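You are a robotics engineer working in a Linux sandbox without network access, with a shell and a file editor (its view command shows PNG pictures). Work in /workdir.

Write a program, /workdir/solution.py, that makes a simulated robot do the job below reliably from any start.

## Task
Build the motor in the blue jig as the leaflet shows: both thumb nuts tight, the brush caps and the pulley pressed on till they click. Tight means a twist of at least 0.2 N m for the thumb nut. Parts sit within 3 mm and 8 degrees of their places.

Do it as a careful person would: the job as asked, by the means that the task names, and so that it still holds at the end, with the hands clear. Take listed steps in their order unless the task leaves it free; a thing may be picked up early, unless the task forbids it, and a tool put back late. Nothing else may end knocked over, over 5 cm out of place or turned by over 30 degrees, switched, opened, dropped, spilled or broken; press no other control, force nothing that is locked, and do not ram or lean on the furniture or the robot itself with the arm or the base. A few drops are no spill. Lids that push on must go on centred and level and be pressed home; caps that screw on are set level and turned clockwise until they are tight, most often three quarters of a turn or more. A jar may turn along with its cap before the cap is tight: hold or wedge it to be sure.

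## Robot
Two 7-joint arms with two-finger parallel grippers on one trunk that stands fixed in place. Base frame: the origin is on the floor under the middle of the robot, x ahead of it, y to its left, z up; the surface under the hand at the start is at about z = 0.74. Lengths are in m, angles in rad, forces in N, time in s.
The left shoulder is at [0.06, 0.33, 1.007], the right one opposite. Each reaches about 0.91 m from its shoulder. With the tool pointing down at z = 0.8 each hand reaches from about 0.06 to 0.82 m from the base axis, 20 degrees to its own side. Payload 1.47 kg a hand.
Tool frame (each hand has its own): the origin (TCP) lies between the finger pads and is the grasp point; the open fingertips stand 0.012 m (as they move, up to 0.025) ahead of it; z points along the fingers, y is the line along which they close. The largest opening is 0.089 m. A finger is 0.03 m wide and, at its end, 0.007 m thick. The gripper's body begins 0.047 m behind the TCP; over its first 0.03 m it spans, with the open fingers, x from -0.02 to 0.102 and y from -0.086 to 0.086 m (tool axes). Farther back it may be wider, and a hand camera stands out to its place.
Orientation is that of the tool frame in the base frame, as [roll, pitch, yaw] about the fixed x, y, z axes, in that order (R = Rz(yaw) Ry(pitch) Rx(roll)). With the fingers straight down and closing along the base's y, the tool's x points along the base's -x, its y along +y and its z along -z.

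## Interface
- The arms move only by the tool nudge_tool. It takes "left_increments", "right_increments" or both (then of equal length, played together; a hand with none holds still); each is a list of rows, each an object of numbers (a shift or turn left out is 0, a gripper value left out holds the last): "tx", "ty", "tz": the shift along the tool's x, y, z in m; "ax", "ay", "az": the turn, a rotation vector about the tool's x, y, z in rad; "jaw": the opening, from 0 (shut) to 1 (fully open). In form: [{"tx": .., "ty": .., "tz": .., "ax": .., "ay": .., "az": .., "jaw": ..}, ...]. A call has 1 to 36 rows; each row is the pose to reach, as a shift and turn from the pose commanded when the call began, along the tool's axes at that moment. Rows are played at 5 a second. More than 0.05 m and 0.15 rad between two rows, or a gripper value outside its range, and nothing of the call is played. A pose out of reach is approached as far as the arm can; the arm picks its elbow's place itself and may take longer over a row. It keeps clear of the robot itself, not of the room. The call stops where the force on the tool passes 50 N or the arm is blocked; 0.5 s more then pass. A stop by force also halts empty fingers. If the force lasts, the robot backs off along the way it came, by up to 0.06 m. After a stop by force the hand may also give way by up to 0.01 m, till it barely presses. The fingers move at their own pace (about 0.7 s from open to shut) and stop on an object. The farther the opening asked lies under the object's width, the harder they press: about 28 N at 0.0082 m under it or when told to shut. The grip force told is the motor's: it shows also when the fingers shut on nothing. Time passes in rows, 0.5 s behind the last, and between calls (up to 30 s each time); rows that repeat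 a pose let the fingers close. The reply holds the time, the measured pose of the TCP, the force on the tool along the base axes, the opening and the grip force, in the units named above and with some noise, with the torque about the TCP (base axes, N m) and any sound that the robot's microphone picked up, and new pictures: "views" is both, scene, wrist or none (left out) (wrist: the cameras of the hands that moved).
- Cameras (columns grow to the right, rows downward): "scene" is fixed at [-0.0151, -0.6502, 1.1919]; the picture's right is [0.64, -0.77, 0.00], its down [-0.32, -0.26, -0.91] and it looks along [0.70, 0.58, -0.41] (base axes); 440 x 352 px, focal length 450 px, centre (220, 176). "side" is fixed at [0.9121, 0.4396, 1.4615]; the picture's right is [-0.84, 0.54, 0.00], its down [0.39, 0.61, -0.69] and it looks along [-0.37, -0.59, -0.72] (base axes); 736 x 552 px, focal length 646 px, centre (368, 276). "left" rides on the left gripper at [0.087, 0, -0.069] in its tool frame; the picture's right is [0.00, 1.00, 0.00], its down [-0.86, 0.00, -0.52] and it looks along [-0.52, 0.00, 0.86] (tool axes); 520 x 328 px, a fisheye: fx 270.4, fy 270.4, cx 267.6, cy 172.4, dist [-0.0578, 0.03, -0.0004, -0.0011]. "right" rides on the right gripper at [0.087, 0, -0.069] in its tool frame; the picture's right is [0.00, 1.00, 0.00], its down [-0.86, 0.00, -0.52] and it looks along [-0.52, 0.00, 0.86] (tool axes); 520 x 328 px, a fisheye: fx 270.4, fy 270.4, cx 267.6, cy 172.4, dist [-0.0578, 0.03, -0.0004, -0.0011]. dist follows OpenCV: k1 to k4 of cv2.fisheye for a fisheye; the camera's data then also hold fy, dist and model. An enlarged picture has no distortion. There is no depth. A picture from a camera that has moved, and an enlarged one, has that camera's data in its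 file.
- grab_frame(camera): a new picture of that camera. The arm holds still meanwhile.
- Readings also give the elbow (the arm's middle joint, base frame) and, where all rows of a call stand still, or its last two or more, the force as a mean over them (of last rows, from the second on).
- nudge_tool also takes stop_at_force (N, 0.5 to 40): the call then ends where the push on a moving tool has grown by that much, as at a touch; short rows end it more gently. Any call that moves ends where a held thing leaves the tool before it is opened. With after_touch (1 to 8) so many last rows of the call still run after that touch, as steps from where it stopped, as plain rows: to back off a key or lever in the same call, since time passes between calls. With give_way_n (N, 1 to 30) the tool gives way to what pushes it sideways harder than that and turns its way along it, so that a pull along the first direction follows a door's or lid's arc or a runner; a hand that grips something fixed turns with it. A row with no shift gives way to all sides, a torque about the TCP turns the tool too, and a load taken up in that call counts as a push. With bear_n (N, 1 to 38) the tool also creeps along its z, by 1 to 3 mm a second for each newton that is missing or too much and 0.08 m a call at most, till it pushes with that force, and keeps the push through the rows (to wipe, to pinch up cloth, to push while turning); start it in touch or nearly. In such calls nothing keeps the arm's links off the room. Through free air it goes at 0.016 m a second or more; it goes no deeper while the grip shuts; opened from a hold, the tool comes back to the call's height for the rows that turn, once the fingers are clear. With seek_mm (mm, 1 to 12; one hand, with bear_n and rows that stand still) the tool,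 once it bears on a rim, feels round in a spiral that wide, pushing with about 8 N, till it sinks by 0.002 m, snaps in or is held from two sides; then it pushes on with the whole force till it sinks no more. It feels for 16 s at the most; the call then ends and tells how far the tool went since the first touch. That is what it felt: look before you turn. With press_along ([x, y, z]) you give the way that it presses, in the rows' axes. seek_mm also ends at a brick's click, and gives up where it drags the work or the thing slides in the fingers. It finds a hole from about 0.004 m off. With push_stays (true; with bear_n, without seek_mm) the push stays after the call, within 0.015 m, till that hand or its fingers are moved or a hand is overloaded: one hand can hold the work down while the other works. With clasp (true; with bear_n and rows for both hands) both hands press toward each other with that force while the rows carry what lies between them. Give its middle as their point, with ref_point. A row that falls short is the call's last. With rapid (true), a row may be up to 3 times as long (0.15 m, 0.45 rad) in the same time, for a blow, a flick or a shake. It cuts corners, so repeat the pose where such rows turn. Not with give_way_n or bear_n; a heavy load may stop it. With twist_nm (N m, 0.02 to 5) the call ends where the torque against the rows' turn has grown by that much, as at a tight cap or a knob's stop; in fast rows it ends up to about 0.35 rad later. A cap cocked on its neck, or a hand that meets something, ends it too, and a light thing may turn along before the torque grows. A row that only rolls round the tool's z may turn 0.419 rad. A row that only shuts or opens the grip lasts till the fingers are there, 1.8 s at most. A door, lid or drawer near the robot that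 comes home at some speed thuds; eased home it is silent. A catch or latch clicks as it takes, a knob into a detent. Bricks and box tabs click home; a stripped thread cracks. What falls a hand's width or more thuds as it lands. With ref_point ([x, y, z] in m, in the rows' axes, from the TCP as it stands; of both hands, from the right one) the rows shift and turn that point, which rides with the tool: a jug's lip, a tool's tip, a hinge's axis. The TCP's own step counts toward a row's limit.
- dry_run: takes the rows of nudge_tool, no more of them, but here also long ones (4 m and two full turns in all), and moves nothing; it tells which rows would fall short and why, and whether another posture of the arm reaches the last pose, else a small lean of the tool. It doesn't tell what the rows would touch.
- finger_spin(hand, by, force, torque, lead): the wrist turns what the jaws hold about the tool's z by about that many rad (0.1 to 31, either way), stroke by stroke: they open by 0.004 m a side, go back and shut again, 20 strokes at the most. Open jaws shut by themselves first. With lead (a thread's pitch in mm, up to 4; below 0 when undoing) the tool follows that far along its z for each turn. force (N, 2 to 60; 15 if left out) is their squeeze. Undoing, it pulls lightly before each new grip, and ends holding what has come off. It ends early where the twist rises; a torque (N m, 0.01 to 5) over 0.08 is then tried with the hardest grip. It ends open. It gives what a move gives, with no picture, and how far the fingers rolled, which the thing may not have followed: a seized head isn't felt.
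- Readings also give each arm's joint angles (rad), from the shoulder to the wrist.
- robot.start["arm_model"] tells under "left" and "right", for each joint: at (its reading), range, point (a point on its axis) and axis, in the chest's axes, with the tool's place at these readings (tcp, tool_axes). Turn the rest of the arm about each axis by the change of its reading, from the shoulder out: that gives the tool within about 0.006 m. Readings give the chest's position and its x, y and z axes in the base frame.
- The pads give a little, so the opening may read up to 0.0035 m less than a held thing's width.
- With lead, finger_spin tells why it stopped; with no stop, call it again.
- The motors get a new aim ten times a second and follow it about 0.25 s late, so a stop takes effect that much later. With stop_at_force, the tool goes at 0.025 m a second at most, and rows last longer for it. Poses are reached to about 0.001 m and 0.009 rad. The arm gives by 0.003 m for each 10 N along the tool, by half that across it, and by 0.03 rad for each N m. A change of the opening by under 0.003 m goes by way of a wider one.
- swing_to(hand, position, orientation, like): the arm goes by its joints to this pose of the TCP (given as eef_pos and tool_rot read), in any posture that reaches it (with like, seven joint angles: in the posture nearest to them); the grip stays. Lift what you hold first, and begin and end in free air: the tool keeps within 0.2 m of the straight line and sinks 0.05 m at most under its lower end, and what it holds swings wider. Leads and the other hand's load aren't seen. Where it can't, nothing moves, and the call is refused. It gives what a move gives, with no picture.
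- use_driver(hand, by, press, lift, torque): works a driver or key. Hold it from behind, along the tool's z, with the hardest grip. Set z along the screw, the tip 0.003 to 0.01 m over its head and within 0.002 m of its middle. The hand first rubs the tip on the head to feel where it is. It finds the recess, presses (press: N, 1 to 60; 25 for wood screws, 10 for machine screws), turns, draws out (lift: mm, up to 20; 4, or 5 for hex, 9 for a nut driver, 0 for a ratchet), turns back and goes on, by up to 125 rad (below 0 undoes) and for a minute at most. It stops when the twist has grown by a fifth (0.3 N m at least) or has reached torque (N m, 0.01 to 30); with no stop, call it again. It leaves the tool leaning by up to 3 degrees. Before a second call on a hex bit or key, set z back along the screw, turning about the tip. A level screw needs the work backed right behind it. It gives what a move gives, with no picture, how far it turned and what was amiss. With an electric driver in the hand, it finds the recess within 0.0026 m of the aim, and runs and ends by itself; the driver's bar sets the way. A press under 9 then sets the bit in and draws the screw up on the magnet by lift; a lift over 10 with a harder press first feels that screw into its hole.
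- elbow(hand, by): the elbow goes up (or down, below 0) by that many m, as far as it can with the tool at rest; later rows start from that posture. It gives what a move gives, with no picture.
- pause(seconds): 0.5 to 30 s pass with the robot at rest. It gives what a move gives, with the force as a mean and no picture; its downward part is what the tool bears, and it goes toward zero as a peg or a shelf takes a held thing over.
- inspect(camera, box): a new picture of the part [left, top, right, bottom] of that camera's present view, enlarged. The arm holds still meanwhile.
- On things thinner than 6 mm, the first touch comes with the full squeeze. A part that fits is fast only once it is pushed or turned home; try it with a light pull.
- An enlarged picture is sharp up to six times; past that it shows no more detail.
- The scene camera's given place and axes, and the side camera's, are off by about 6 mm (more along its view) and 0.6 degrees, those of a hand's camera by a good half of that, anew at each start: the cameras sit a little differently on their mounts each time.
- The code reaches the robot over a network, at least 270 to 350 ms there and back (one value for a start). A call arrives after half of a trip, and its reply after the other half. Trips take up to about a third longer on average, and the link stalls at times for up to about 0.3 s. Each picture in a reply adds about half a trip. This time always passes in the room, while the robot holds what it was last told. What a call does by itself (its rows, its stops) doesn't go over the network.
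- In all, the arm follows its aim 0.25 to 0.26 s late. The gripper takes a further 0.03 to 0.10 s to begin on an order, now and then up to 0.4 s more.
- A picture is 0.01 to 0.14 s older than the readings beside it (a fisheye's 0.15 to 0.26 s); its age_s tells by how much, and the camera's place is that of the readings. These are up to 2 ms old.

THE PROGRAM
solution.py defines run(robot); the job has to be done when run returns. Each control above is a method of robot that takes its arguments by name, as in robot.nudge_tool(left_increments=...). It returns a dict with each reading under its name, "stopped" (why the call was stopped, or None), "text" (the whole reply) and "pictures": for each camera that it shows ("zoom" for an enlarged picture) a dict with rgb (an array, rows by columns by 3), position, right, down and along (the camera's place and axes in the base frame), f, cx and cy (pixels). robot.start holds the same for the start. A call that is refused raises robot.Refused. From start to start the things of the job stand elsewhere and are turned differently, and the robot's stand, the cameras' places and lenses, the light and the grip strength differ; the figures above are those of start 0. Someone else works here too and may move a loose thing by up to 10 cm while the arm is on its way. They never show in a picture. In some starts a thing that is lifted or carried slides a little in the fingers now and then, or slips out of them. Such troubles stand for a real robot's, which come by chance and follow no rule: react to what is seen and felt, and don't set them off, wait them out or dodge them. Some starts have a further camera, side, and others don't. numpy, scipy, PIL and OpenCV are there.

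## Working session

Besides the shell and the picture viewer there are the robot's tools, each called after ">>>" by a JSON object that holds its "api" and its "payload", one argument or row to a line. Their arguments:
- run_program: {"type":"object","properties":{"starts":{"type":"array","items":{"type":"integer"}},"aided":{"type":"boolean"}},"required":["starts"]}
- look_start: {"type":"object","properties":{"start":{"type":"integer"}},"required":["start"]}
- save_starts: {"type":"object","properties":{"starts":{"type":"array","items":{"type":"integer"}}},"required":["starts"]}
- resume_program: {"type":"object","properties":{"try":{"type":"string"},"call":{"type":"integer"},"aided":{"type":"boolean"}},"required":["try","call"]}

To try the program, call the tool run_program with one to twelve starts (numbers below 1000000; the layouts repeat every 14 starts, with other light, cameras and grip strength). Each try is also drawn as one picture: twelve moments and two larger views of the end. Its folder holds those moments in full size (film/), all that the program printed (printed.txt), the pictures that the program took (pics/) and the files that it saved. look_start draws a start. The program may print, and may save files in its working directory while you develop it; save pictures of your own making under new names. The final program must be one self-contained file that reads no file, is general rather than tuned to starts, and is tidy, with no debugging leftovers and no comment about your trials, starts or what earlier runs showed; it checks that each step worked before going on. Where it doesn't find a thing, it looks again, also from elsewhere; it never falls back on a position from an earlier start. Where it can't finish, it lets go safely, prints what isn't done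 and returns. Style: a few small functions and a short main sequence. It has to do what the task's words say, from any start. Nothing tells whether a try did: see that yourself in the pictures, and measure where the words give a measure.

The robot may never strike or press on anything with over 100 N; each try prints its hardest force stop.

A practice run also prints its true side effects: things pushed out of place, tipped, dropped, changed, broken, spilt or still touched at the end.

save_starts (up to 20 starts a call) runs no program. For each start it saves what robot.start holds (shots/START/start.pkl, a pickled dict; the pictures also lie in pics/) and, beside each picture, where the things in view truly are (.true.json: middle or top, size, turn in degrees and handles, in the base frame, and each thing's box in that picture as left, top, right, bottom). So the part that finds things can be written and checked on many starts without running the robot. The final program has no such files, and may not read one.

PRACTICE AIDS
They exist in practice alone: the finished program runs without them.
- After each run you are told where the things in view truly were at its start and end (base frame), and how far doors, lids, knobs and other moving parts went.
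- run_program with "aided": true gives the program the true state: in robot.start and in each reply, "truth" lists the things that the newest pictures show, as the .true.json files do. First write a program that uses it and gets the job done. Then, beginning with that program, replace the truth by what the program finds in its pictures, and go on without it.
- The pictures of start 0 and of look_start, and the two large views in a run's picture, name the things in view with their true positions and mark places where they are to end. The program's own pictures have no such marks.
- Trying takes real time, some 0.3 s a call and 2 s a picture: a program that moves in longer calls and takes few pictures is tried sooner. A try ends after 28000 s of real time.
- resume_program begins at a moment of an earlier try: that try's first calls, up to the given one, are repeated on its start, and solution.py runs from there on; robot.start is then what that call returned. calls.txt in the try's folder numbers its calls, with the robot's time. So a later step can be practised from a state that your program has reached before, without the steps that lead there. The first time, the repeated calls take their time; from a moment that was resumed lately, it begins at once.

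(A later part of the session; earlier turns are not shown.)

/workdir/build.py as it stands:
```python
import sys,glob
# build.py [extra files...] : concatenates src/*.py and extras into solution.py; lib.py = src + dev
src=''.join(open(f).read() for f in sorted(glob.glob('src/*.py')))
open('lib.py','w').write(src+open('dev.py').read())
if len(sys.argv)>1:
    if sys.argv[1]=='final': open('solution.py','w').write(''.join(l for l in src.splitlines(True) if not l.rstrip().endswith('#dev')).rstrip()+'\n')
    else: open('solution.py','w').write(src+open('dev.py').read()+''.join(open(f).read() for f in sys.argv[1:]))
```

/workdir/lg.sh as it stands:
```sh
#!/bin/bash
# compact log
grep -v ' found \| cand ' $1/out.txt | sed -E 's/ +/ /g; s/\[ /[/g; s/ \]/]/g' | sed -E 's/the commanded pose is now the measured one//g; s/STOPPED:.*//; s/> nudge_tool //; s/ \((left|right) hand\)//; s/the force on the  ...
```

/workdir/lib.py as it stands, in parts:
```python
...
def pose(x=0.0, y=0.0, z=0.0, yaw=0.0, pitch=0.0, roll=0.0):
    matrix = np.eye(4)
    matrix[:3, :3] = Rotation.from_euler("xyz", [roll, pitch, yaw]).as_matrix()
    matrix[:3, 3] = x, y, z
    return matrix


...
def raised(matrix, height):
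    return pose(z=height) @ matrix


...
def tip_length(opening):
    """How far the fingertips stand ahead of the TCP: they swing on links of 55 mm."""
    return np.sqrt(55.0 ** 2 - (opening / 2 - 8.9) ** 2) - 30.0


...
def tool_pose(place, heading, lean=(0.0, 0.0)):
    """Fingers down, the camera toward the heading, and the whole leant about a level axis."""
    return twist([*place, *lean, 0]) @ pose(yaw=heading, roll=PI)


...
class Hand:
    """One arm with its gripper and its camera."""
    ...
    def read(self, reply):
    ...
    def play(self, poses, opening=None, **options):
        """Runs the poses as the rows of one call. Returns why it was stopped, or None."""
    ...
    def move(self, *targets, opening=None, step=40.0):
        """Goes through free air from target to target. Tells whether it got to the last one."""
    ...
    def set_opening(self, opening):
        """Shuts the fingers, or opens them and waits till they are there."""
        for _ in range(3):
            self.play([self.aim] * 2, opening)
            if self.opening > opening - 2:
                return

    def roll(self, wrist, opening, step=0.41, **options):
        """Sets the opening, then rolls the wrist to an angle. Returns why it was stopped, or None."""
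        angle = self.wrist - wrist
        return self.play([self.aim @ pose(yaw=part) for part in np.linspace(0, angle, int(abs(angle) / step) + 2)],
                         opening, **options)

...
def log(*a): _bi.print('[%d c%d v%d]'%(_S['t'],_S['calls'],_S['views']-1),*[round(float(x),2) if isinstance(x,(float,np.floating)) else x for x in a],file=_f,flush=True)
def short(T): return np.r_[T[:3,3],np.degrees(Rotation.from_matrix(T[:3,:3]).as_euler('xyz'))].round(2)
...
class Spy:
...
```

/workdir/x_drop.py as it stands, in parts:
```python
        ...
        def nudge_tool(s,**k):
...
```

```bash
cd /workdir && cat > x_nut.py <<'E'

def run(robot):
    robot=Spy(robot); h=min((Hand(robot,n) for n in('left','right')),key=lambda h:h.tool[2,3])
    def tr():
        robot.grab_frame(camera=h.name); return [(np.round(1000*np.array(t.get('middle',[0])),1),t.get('turn')) if 'turn' in t else t for t in _S['truth'] if 'nut' in str(t.get('name',t))]
    def slow(n,step):
        L=[]
        for k in range(n):
            h.play([h.aim@pose(yaw=step)]); L.append(h.torque[2])
            if h.torque[2]>.3: break
        log('tq',np.array(L),h.force,h.squeeze,h.opening,tr())
    log(short(h.tool),h.opening,h.wrist,tr())
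    top=870.
    h.roll(2.9,33); h.set_opening(0); slow(24,.025)
    for op,F in((12,30),(16,36),(4,36)):
        h.set_opening(33 if h.opening>20 else h.opening); h.move(raised(h.aim,20)); h.set_opening(op)
        h.move(raised(h.aim,top+2+tip_length(op)-h.aim[2,3]),step=8)
        h.play([raised(h.aim,-w) for w in np.arange(1.5,18,1.0)],stop_at_force=F); log('pressed',h.force,h.tool[2,3]-tip_length(h.opening),h.opening)
        h.play([h.aim]*4,bear_n=F,push_stays=True); log('bear',h.force,h.tool[2,3]-tip_length(h.opening),h.opening)
        for tw in(.22,.26,.3):
            st=h.play([h.aim]*3+[h.aim@pose(yaw=a) for a in np.arange(1,25)*.02],bear_n=F,twist_nm=tw); log('turn',op,F,tw,bool(st),h.wrist,h.torque,h.force,tr())
            if not st: break
E
python3 build.py x_nut.py
```

```text
(no output)
```

>>> {"api": "resume_program", "payload": {
  "try": "022_start70",
  "call": 361,
  "aided": true
}}

```text
start 70: the program ran to its end; ended at 999 s after 54 calls; force stops 0; side effects: mo nut0 is still touched; picture: runs/023_start70/film.png
truly, at the start (base frame, m): studded end bell middle [0.621, 0.004, 0.8], turned 106.0 degrees; bronze bush middle [0.52, 0.153, 0.749], turned 7.0 degrees; bronze bush middle [0.482, 0.066, 0.749], turned 126.0 degrees; oil ring middle [0.417, 0.17, 0.744], turned -154.0 degrees; oil ring middle [0.751, 0.118, 0.744], turned -72.0 degrees; field ring middle [0.665, 0.172, 0.766], turned -85.0 degrees; armature middle [0.877, 0.114, 0.799], turned -122.0 degrees; stud sleeve middle [0.699, 0.047, 0.785], turned -90.0 degrees; stud sleeve middle [0.699, -0.011, 0.785], turned -90.0 degrees; thrust collar middle [0.465, -0.168, 0.744], turned -73.0 degrees; top end bell middle [0.577, -0.287,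 0.764], turned -77.0 degrees; thick washer middle [0.583, -0.42, 0.744], turned -113.0 degrees; brush cartridge middle [0.502, -0.191, 0.75], turned 106.0 degrees; thick washer middle [0.488, -0.072, 0.744], turned 15.0 degrees; brush cartridge middle [0.758, -0.275, 0.75], turned -170.0 degrees; thumb nut middle [0.714, -0.386, 0.747], turned 18.0 degrees
truly, at the end (base frame, m): studded end bell middle [0.566, -0.143, 0.811], turned 89.0 degrees; bronze bush middle [0.567, -0.142, 0.857], turned -39.0 degrees; bronze bush middle [0.565, -0.143, 0.768], turned 155.0 degrees; oil ring middle [0.564, -0.143, 0.765], turned -155.0 degrees; oil ring middle [0.568, -0.143, 0.852], turned -103.0 degrees; field ring middle [0.565, -0.143, 0.789], turned -146.0 degrees; armature middle [0.567, -0.143, 0.82], turned -106.0 degrees; stud sleeve middle [0.567, -0.096, 0.799], turned -16.0 degrees; stud sleeve middle [0.565, -0.189, 0.801], turned -76.0 degrees; thrust collar middle [0.567, -0.142, 0.837], turned -27.0 degrees; top end bell middle [0.567, -0.143, 0.833], turned 89.0 degrees; thick washer middle [0.566, -0.188, 0.852], turned -85.0 degrees; brush cartridge middle [0.502, -0.191, 0.75], turned 106.0 degrees; thick washer middle [0.567, -0.096, 0.851], turned -92.0 degrees; brush cartridge middle [0.758, -0.275, 0.75], turned -170.0 degrees; thumb nut middle [0.568, -0.096, 0.862], turned 113.0 degrees
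```

```bash
cd /workdir && d=$(ls -d runs/* | tail -1); echo $d; ./lg.sh $d | cut -c1-420
```

```text
runs/023_start70
[0 c3 v1] [565. -98.8 881.7 179.91 0.11 -147.02] 25.2 -2.58 [{'name': 'thumb nut', 'centre': [0.565, -0.099, 0.862], 'size': [0.026, 0.026, 0.015], 'yaw': 118.0, 'tilt': 0, 'foot_top_z': [0.855, 0.87]}]
[932 c30 v1] tq [0.14 0.13 0.17 0.16 0.13 0.07 0.13 0.13 0.14 0.16 0.22 0.16 0.19 0.16 0.15 0.09 0.15 0.13 0.09 0.1 0.09 0.14 0.09 0.12] [-0.1 0.2 -0.5] 20.8 25.0 [{'name': 'thumb nut', 'centre': [0.565, -0.099, 0.862], 'size': [0.026, 0.026, 0.015], 'yaw': 113.0, 'tilt': 0, 'foot_top_z': [0.855, 0.87]}]
[944 c35 v1] pressed [-7.4 -3.4 25.3] 870.54 13.7
[945 c36 v1] bear [-5.9 -2.7 30.6] 870.44 13.7
[953 c38 v1] turn 12 30 0.22 False 1.5 [-0.25 0.35 0.17] [-2.9 -5.9 29.7] [{'name': 'thumb nut', 'centre': [0.567, -0.097, 0.862], 'size': [0.026, 0.026, 0.015], 'yaw': 113.0, 'tilt': 1, 'foot_top_z': [0.855, 0.87]}]
[957 c40 v1] miss [3.11 -4.53 20.16 0.7 -0. 0.11] [0.4 0.5 0.4]
[964 c43 v1] pressed [-3. -4.7 23.4] 870.5 17.1
[965 c44 v1] bear [-4.8 -4.3 35.4] 870.5 17.8
[974 c46 v1] turn 16 36 0.22 False 1.02 [-0.43 -0.02 0.08] [-0.3 -4.4 35.9] [{'name': 'thumb nut', 'centre': [0.566, -0.097, 0.862], 'size': [0.026, 0.026, 0.015], 'yaw': 113.0, 'tilt': 1, 'foot_top_z': [0.855, 0.87]}]
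[979 c48 v1] miss [-0.42 -11.66 25.49 1.9 -0.54 -0.02] [-2.3 -0.8 6.2]
[987 c51 v1] pressed [-6.3 -1.3 27.] 870.44 3.9
[988 c52 v1] bear [-6.7 -2. 35.3] 870.54 3.9
[998 c54 v1] turn 4 36 0.22 False 0.56 [-0.37 0.44 0.12] [-3.9 -4.1 36.] [{'name': 'thumb nut', 'centre': [0.568, -0.096, 0.862], 'size': [0.026, 0.026, 0.015], 'yaw': 113.0, 'tilt': 2, 'foot_top_z': [0.855, 0.87]}]
```

```bash
cd /workdir && cat > x_nut0.py <<'E'

def begin(robot):
    robot=Spy(robot); h=min((Hand(robot,n) for n in('left','right')),key=lambda h:h.tool[2,3])
    def tr():
        robot.grab_frame(camera=h.name); return [(t['yaw'],t['tilt'],t['centre']) for t in _S['truth'] if 'nut' in t['name']][0]
    return robot,h,tr
E
cat > x_nut.py <<'E'
def run(robot):
    robot,h,tr=begin(robot)
    h.roll(0,33)
    for k in range(6):
        h.roll(1.5,0); log('undo',h.torque[2],tr()); t=abs(h.torque[2]); h.roll(0,33)
        if t<.04: break
    h.roll(2.9,33)
    for tw in(.04,.06,.08,.1,.12,.14,.16,.18,.2):
        h.roll(2.0,33); h.set_opening(0)
        for k in range(3):
            st=h.play([h.aim@pose(yaw=a) for a in np.arange(1,31)*.02],twist_nm=tw); log('turn',tw,bool(st),h.wrist,h.torque[2],h.opening,tr())
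            if st or tw>.1: break
E
python3 build.py x_nut0.py x_nut.py
```

```text
(no output)
```

>>> {"api": "resume_program", "payload": {
  "try": "022_start70",
  "call": 361,
  "aided": true
}}

```text
start 70: the program ran to its end; ended at 1008 s after 50 calls; force stops 0; side effects: mo nut0 is still touched; picture: runs/024_start70/film.png
truly, at the start (base frame, m): studded end bell middle [0.621, 0.004, 0.8], turned 106.0 degrees; bronze bush middle [0.52, 0.153, 0.749], turned 7.0 degrees; bronze bush middle [0.482, 0.066, 0.749], turned 126.0 degrees; oil ring middle [0.417, 0.17, 0.744], turned -154.0 degrees; oil ring middle [0.751, 0.118, 0.744], turned -72.0 degrees; field ring middle [0.665, 0.172, 0.766], turned -85.0 degrees; armature middle [0.877, 0.114, 0.799], turned -122.0 degrees; stud sleeve middle [0.699, 0.047, 0.785], turned -90.0 degrees; stud sleeve middle [0.699, -0.011, 0.785], turned -90.0 degrees; thrust collar middle [0.465, -0.168, 0.744], turned -73.0 degrees; top end bell middle [0.577, -0.287, 0.764], turned -77.0 degrees; thick washer middle [0.583, -0.42, 0.744], turned -113.0 degrees; brush cartridge middle [0.502, -0.191, 0.75], turned 106.0 degrees; thick washer middle [0.488, -0.072, 0.744], turned 15.0 degrees; brush cartridge middle [0.758, -0.275, 0.75], turned -170.0 degrees; thumb nut middle [0.714, -0.386, 0.747], turned 18.0 degrees
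truly, at the end (base frame, m): studded end bell middle [0.564, -0.144, 0.81], turned 89.0 degrees; bronze bush middle [0.564, -0.144, 0.856], turned -39.0 degrees; oil ring middle [0.565, -0.144, 0.851], turned -103.0 degrees; field ring middle [0.564, -0.144, 0.788], turned -146.0 degrees; armature middle [0.564, -0.144, 0.819], turned -106.0 degrees; stud sleeve middle [0.565, -0.097, 0.799], turned -15.0 degrees; stud sleeve middle [0.564, -0.19, 0.799], turned -76.0 degrees; top end bell middle [0.565, -0.144, 0.832], turned 89.0 degrees; thick washer middle [0.563, -0.19, 0.851], turned -86.0 degrees; brush cartridge middle [0.502, -0.191, 0.75], turned 106.0 degrees; thick washer middle [0.565, -0.098, 0.851], turned -92.0 degrees; brush cartridge middle [0.758, -0.275, 0.75], turned -170.0 degrees; thumb nut middle [0.565, -0.098, 0.863], turned 134.0 degrees; brush cap middle [0.391, -0.139, 0.747], turned -8.0 degrees; thumb nut middle [0.563, -0.19, 0.862], turned -79.0 degrees; brush cap middle [0.403, -0.35, 0.747], turned -137.0 degrees
```

```bash
cd /workdir && d=$(ls -d runs/* | tail -1); echo $d; ./lg.sh $d | cut -c1-220
```

```text
runs/024_start70
[906 c5 v1] undo -0.09 (-168.0, 0, [0.564, -0.099, 0.863])
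[910 c8 v1] undo -0.02 (-86.0, 0, [0.564, -0.099, 0.863])
[919 c13 v1] ['row 2: T
[919 c14 v1] turn 0.04 True 2.04 -0.03 25.6 (-87.0, 0, [0.564, -0.099, 0.863])
[933 c18 v1] turn 0.06 False 1.43 0.08 25.5 (-121.0, 0, [0.564, -0.099, 0.863])
[941 c20 v1] turn 0.06 False 0.87 0.06 25.5 (-155.0, 0, [0.565, -0.098, 0.863])
[950 c21 v1] ['row 23: T
[950 c22 v1] turn 0.06 True 0.46 -0.04 25.3 (-179.0, 0, [0.565, -0.098, 0.863])
[956 c25 v1] ['row 3: T
[956 c26 v1] turn 0.08 True 1.9 -0.04 25.1 (-180.0, 0, [0.564, -0.098, 0.863])
[960 c29 v1] ['row 3: T
[960 c30 v1] turn 0.1 True 1.98 -0.02 25.6 (179.0, 0, [0.564, -0.098, 0.863])
[966 c33 v1] ['row 6: T
[966 c34 v1] turn 0.12 True 1.91 -0.08 25.8 (175.0, 0, [0.565, -0.098, 0.863])
[975 c37 v1] ['row 19: T
[975 c38 v1] turn 0.14 True 1.66 0.03 25.7 (158.0, 0, [0.565, -0.098, 0.863])
[983 c41 v1] ['row 11: T
[983 c42 v1] turn 0.16 True 1.8 0.05 25.2 (147.0, 0, [0.565, -0.098, 0.863])
[992 c45 v1] ['row 13: T
[992 c46 v1] turn 0.18 True 1.78 -0.08 25.5 (139.0, 0, [0.564, -0.098, 0.863])
[1007 c50 v1] turn 0.2 False 1.42 0.09 25.7 (134.0, 0, [0.565, -0.098, 0.863])
```

```bash
cd /workdir && cat >> x_nut0.py <<'E'
def rows(h,L,**o):
    r=h.read(h.robot.nudge_tool(**{h.name+'_increments':[dict(az=float(a),jaw=float(j/88.7)) for a,j in L]},**o)); h.aim=h.tool; return r['stopped'] and re.search(r'row (\d+)',r['text'])[1]
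E
cat > x_nut.py <<'E'
def run(robot):
    robot,h,tr=begin(robot)
    h.roll(0,40); log(tr())
    for tw in(.02,.03,.04):
        log('air slow',tw,rows(h,[(.03*k,40) for k in range(1,16)],twist_nm=tw)); h.roll(1.5,40)
        log('air fast',tw,rows(h,[(.41*k,40) for k in range(1,6)],twist_nm=tw)); h.roll(1.5,40)
    for name,L in(('static fast',[(0,0),(0,0),(.41,0),(.82,0),(.82,0),(.82,33),(.82,33),(.41,33),(0,33)]),
                  ('slam 33',[(.41,33),(.82,0),(1.23,0),(1.23,0),(1.23,33),(1.23,33),(.82,33),(.41,33),(0,33)]),
                  ('slam 60',[(.41,0),(.82,0),(1.23,0),(1.23,0),(1.23,60),(1.23,60),(.82,60),(.41,60),(0,60)])):
        for k in range(2):
            rows(h,L*4); log(name,tr())
E
python3 build.py x_nut0.py x_nut.py
```

```text
(no output)
```

>>> {"api": "resume_program", "payload": {
  "try": "022_start70",
  "call": 361,
  "aided": true
}}

```text
start 70: the program ran to its end; ended at 995 s after 28 calls; force stops 0; side effects: none; picture: runs/025_start70/film.png
truly, at the start (base frame, m): studded end bell middle [0.621, 0.004, 0.8], turned 106.0 degrees; bronze bush middle [0.52, 0.153, 0.749], turned 7.0 degrees; bronze bush middle [0.482, 0.066, 0.749], turned 126.0 degrees; oil ring middle [0.417, 0.17, 0.744], turned -154.0 degrees; oil ring middle [0.751, 0.118, 0.744], turned -72.0 degrees; field ring middle [0.665, 0.172, 0.766], turned -85.0 degrees; armature middle [0.877, 0.114, 0.799], turned -122.0 degrees; stud sleeve middle [0.699, 0.047, 0.785], turned -90.0 degrees; stud sleeve middle [0.699, -0.011, 0.785], turned -90.0 degrees; thrust collar middle [0.465, -0.168, 0.744], turned -73.0 degrees; top end bell middle [0.577, -0.287, 0.764], turned -77.0 degrees; thick washer middle [0.583, -0.42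, 0.744], turned -113.0 degrees; brush cartridge middle [0.502, -0.191, 0.75], turned 106.0 degrees; thick washer middle [0.488, -0.072, 0.744], turned 15.0 degrees; brush cartridge middle [0.758, -0.275, 0.75], turned -170.0 degrees; thumb nut middle [0.714, -0.386, 0.747], turned 18.0 degrees
truly, at the end (base frame, m): studded end bell middle [0.564, -0.145, 0.81], turned 89.0 degrees; bronze bush middle [0.564, -0.146, 0.856], turned 162.0 degrees; oil ring middle [0.565, -0.146, 0.851], turned -102.0 degrees; field ring middle [0.565, -0.145, 0.788], turned -147.0 degrees; armature middle [0.564, -0.145, 0.819], turned -106.0 degrees; stud sleeve middle [0.565, -0.099, 0.799], turned -15.0 degrees; stud sleeve middle [0.563, -0.192, 0.799], turned -76.0 degrees; top end bell middle [0.565, -0.146, 0.832], turned 89.0 degrees; thick washer middle [0.564, -0.192, 0.851], turned -86.0 degrees; brush cartridge middle [0.502, -0.191, 0.75], turned 106.0 degrees; thick washer middle [0.565, -0.099, 0.851], turned -92.0 degrees; brush cartridge middle [0.758, -0.275, 0.75], turned -170.0 degrees; thumb nut middle [0.565, -0.099, 0.862], turned 103.0 degrees; brush cap middle [0.391, -0.139, 0.747], turned -8.0 degrees; thumb nut middle [0.563, -0.191, 0.862], turned -79.0 degrees; brush cap middle [0.403, -0.35, 0.747], turned -137.0 degrees
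```

```bash
cd /workdir && d=$(ls -d runs/* | tail -1); echo $d; ./lg.sh $d | grep -v ": T" | cut -c1-220
```

```text
runs/025_start70
[903 c4 v1] (118.0, 0, [0.565, -0.099, 0.862])
[908 c5 v1] air slow 0.02 None
[912 c7 v1] air fast 0.02 None
[917 c9 v1] air slow 0.03 None
[921 c11 v1] air fast 0.03 None
[927 c13 v1] air slow 0.04 None
[930 c15 v1] air fast 0.04 None
[944 c18 v1] static fast (117.0, 0, [0.565, -0.098, 0.862])
[955 c20 v1] static fast (116.0, 0, [0.565, -0.098, 0.862])
[965 c22 v1] slam 33 (112.0, 0, [0.565, -0.098, 0.862])
[974 c24 v1] slam 33 (111.0, 0, [0.565, -0.098, 0.862])
[984 c26 v1] slam 60 (108.0, 0, [0.565, -0.1, 0.862])
[994 c28 v1] slam 60 (103.0, 0, [0.565, -0.099, 0.862])
```

```bash
cd /workdir && cat > x_nut.py <<'E'
def run(robot):
    robot,h,tr=begin(robot)
    h.roll(1.5,33); log(tr())
    for op,v in((33,.41),(40,.41),(40,.15),(33,.15)):
        L=[(v,op),(2*v,0),(3*v,0),(4*v,0),(5*v,op),(4*v,op),(3*v,op),(2*v,op),(v,op)]
        for tw in(.21,.23,.25,.28):
            out=[]
            for k in range(2): h.roll(1.5+.1*k,op); out.append(rows(h,L*4,twist_nm=tw))
            log(op,v,tw,out,tr())
            if not any(out): break
E
python3 build.py x_nut0.py x_nut.py
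```

```text
(no output)
```

>>> {"api": "resume_program", "payload": {
  "try": "022_start70",
  "call": 361,
  "aided": true
}}

```text
start 70: the program ran to its end; ended at 1002 s after 24 calls; force stops 0; side effects: none; picture: runs/026_start70/film.png
truly, at the start (base frame, m): studded end bell middle [0.621, 0.004, 0.8], turned 106.0 degrees; bronze bush middle [0.52, 0.153, 0.749], turned 7.0 degrees; bronze bush middle [0.482, 0.066, 0.749], turned 126.0 degrees; oil ring middle [0.417, 0.17, 0.744], turned -154.0 degrees; oil ring middle [0.751, 0.118, 0.744], turned -72.0 degrees; field ring middle [0.665, 0.172, 0.766], turned -85.0 degrees; armature middle [0.877, 0.114, 0.799], turned -122.0 degrees; stud sleeve middle [0.699, 0.047, 0.785], turned -90.0 degrees; stud sleeve middle [0.699, -0.011, 0.785], turned -90.0 degrees; thrust collar middle [0.465, -0.168, 0.744], turned -73.0 degrees; top end bell middle [0.577, -0.287, 0.764], turned -77.0 degrees; thick washer middle [0.583, -0.42, 0.744], turned -113.0 degrees; brush cartridge middle [0.502, -0.191, 0.75], turned 106.0 degrees; thick washer middle [0.488, -0.072, 0.744], turned 15.0 degrees; brush cartridge middle [0.758, -0.275, 0.75], turned -170.0 degrees; thumb nut middle [0.714, -0.386, 0.747], turned 18.0 degrees
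truly, at the end (base frame, m): studded end bell middle [0.564, -0.144, 0.81], turned 89.0 degrees; bronze bush middle [0.565, -0.144, 0.856], turned -40.0 degrees; oil ring middle [0.565, -0.144, 0.851], turned -102.0 degrees; field ring middle [0.565, -0.144, 0.788], turned -147.0 degrees; armature middle [0.564, -0.144, 0.819], turned -105.0 degrees; stud sleeve middle [0.565, -0.097, 0.799], turned -15.0 degrees; stud sleeve middle [0.564, -0.19, 0.799], turned -76.0 degrees; top end bell middle [0.565, -0.144, 0.832], turned 89.0 degrees; thick washer middle [0.564, -0.19, 0.851], turned -86.0 degrees; brush cartridge middle [0.502, -0.191, 0.75], turned 106.0 degrees; thick washer middle [0.565, -0.098, 0.851], turned -92.0 degrees; brush cartridge middle [0.758, -0.275, 0.75], turned -170.0 degrees; thumb nut middle [0.565, -0.098, 0.862], turned 104.0 degrees; brush cap middle [0.391, -0.139, 0.747], turned -8.0 degrees; thumb nut middle [0.563, -0.19, 0.862], turned -79.0 degrees; brush cap middle [0.403, -0.35, 0.747], turned -137.0 degrees
```

```bash
cd /workdir && d=$(ls -d runs/* | tail -1); echo $d; ./lg.sh $d | grep -v ": T" | cut -c1-220
```

```text
runs/026_start70
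[903 c4 v1] (118.0, 0, [0.565, -0.099, 0.862])
[929 c9 v1] 33 0.41 0.21 [None, None] (114.0, 0, [0.565, -0.098, 0.862])
[954 c14 v1] 40 0.41 0.21 [None, None] (107.0, 0, [0.565, -0.098, 0.862])
[976 c19 v1] 40 0.15 0.21 [None, None] (105.0, 0, [0.565, -0.098, 0.862])
[1001 c24 v1] 33 0.15 0.21 [None, None] (104.0, 0, [0.565, -0.098, 0.862])
```

```bash
cd /workdir && cat > x_nut.py <<'E'
def run(robot):
    robot,h,tr=begin(robot)
    h.roll(0,36); c=1000*np.array(tr()[2]); c[:2]=h.tool[:2,3]-(0.3,0); log(c,h.tool[:3,3])
    for tip in(113,108,100,92,84):
        T=tool_pose((c[0],c[1],750+tip+tip_length(26)),0.12); out=[]
        for tw in(.17,.19,.21,.24,.28):
            h.set_opening(34); h.move(T,step=5); h.set_opening(0); w=h.opening; f=h.force
            st=rows(h,[(.06*k,0) for k in range(1,6)],twist_nm=tw); out.append((tw,st,round(w,1),round(h.torque[2],2)))
            if not st: break
        log(tip,*out,f,tr())
    h.set_opening(34)
E
python3 build.py x_nut0.py x_nut.py
```

```text
(no output)
```

>>> {"api": "resume_program", "payload": {
  "try": "022_start70",
  "call": 361,
  "aided": true
}}

```text
start 70: the program ran to its end; ended at 986 s after 54 calls; force stops 0; side effects: mo front is still touched; picture: runs/027_start70/film.png
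truly, at the start (base frame, m): studded end bell middle [0.621, 0.004, 0.8], turned 106.0 degrees; bronze bush middle [0.52, 0.153, 0.749], turned 7.0 degrees; bronze bush middle [0.482, 0.066, 0.749], turned 126.0 degrees; oil ring middle [0.417, 0.17, 0.744], turned -154.0 degrees; oil ring middle [0.751, 0.118, 0.744], turned -72.0 degrees; field ring middle [0.665, 0.172, 0.766], turned -85.0 degrees; armature middle [0.877, 0.114, 0.799], turned -122.0 degrees; stud sleeve middle [0.699, 0.047, 0.785], turned -90.0 degrees; stud sleeve middle [0.699, -0.011, 0.785], turned -90.0 degrees; thrust collar middle [0.465, -0.168, 0.744], turned -73.0 degrees; top end bell middle [0.577, -0.287, 0.764], turned -77.0 degrees; thick washer middle [0.583, -0.42, 0.744], turned -113.0 degrees; brush cartridge middle [0.502, -0.191, 0.75], turned 106.0 degrees; thick washer middle [0.488, -0.072, 0.744], turned 15.0 degrees; brush cartridge middle [0.758, -0.275, 0.75], turned -170.0 degrees; thumb nut middle [0.714, -0.386, 0.747], turned 18.0 degrees
truly, at the end (base frame, m): studded end bell middle [0.564, -0.144, 0.81], turned 89.0 degrees; bronze bush middle [0.565, -0.144, 0.856], turned -38.0 degrees; oil ring middle [0.565, -0.144, 0.851], turned -106.0 degrees; field ring middle [0.564, -0.143, 0.788], turned -147.0 degrees; armature middle [0.565, -0.144, 0.819], turned -106.0 degrees; stud sleeve middle [0.565, -0.097, 0.799], turned -15.0 degrees; stud sleeve middle [0.564, -0.19, 0.799], turned -76.0 degrees; top end bell middle [0.565, -0.143, 0.832], turned 89.0 degrees; thick washer middle [0.564, -0.189, 0.851], turned -85.0 degrees; brush cartridge middle [0.502, -0.191, 0.75], turned 106.0 degrees; thick washer middle [0.565, -0.097, 0.851], turned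 -92.0 degrees; brush cartridge middle [0.758, -0.275, 0.75], turned -170.0 degrees; thumb nut middle [0.565, -0.098, 0.862], turned 107.0 degrees; brush cap middle [0.391, -0.139, 0.747], turned -8.0 degrees; thumb nut middle [0.563, -0.19, 0.862], turned -78.0 degrees; brush cap middle [0.403, -0.35, 0.747], turned -137.0 degrees
```

```bash
cd /workdir && d=$(ls -d runs/* | tail -1); echo $d; ./lg.sh $d | grep -v ": T" | sed 's/np.float64//g' | cut -c1-260
```

```text
runs/027_start70
[903 c4 v1] [563.3 -99. 862.] [563.6 -99. 881.5]
[916 c13 v1] 113 (0.17, '3', 25.0, (-0.06)) (0.19, None, 25.0, (0.11)) [0.8 -0.3 0.6] (117.0, 0, [0.565, -0.099, 0.862])
[930 c22 v1] 108 (0.17, '3', 25.1, (-0.08)) (0.19, None, 25.1, (0.04)) [0.3 -0.3 0.3] (117.0, 0, [0.565, -0.099, 0.862])
[943 c31 v1] 100 (0.17, '3', 25.3, (-0.07)) (0.19, None, 25.2, (0.09)) [0.5 1. 0.2] (116.0, 0, [0.565, -0.098, 0.862])
[969 c48 v1] 92 (0.17, '2', 25.5, (-0.05)) (0.19, '3', 25.2, (-0.03)) (0.21, '3', 25.4, (-0.02)) (0.24, None, 25.3, (0.19)) [-1.5 -1.4 7.7] (107.0, 0, [0.565, -0.1, 0.862])
[983 c53 v1] 84 (0.17, None, 40.2, (0.19)) [-0.8 -7. 14.5] (107.0, 0, [0.565, -0.097, 0.862])
```

```bash
cd /workdir && ls && cat x_nut0.py && cat x_nut.py && cat build.py && wc src/*
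```

```text
build.py
cal0.py
cals.pkl
calt.py
dev.py
e1.py
e2.py
e3.py
ed.py
endv.py
ev.sh
ex.py
exam0.pkl
ld.py
lg.sh
lib.py
lib0.py
m0.pkl
meas.py
mk.py
mock.py
mont.py
mount0.pkl
o1
o2
pics
plant.py
rect.py
runs
seats.py
shots
slips.sh
solution.py
src
src_012
src_017
src_019
src_021
src_022
src_old
st.py
start0
sv.py
t.py
t1.py
t10.py
t11.py
t2.py
t3.py
t4.py
t5.py
t6.py
t7.py
t8.py
t9.py
tr.py
v
wl.py
x_body.py
x_cap.py
x_drop.py
x_flip.py
x_mot.py
x_none.py
x_nut.py
x_nut0.py
x_survey.py

def begin(robot):
    robot=Spy(robot); h=min((Hand(robot,n) for n in('left','right')),key=lambda h:h.tool[2,3])
    def tr():
        robot.grab_frame(camera=h.name); return [(t['yaw'],t['tilt'],t['centre']) for t in _S['truth'] if 'nut' in t['name']][0]
    return robot,h,tr
def rows(h,L,**o):
    r=h.read(h.robot.nudge_tool(**{h.name+'_increments':[dict(az=float(a),jaw=float(j/88.7)) for a,j in L]},**o)); h.aim=h.tool; return r['stopped'] and re.search(r'row (\d+)',r['text'])[1]
def run(robot):
    robot,h,tr=begin(robot)
    h.roll(0,36); c=1000*np.array(tr()[2]); c[:2]=h.tool[:2,3]-(0.3,0); log(c,h.tool[:3,3])
    for tip in(113,108,100,92,84):
        T=tool_pose((c[0],c[1],750+tip+tip_length(26)),0.12); out=[]
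        for tw in(.17,.19,.21,.24,.28):
            h.set_opening(34); h.move(T,step=5); h.set_opening(0); w=h.opening; f=h.force
            st=rows(h,[(.06*k,0) for k in range(1,6)],twist_nm=tw); out.append((tw,st,round(w,1),round(h.torque[2],2)))
            if not st: break
        log(tip,*out,f,tr())
    h.set_opening(34)
import sys,glob
# build.py [extra files...] : concatenates src/*.py and extras into solution.py; lib.py = src + dev
src=''.join(open(f).read() for f in sorted(glob.glob('src/*.py')))
open('lib.py','w').write(src+open('dev.py').read())
if len(sys.argv)>1:
    if sys.argv[1]=='final': open('solution.py','w').write(''.join(l for l in src.splitlines(True) if not l.rstrip().endswith('#dev')).rstrip()+'\n')
    else: open('solution.py','w').write(src+open('dev.py').read()+''.join(open(f).read() for f in sys.argv[1:]))
  111   456  3388 src/a_geom.py
  203  1387 10112 src/b_parts.py
  198  1267 10391 src/c_view.py
  206  1250 10463 src/d_hand.py
  229  1583 13009 src/e_find.py
  186  1262  9629 src/f_plan.py
  270  1699 14924 src/g_bench.py
  309  1828 15390 src/h_work.py
 1712 10732 87306 total
```

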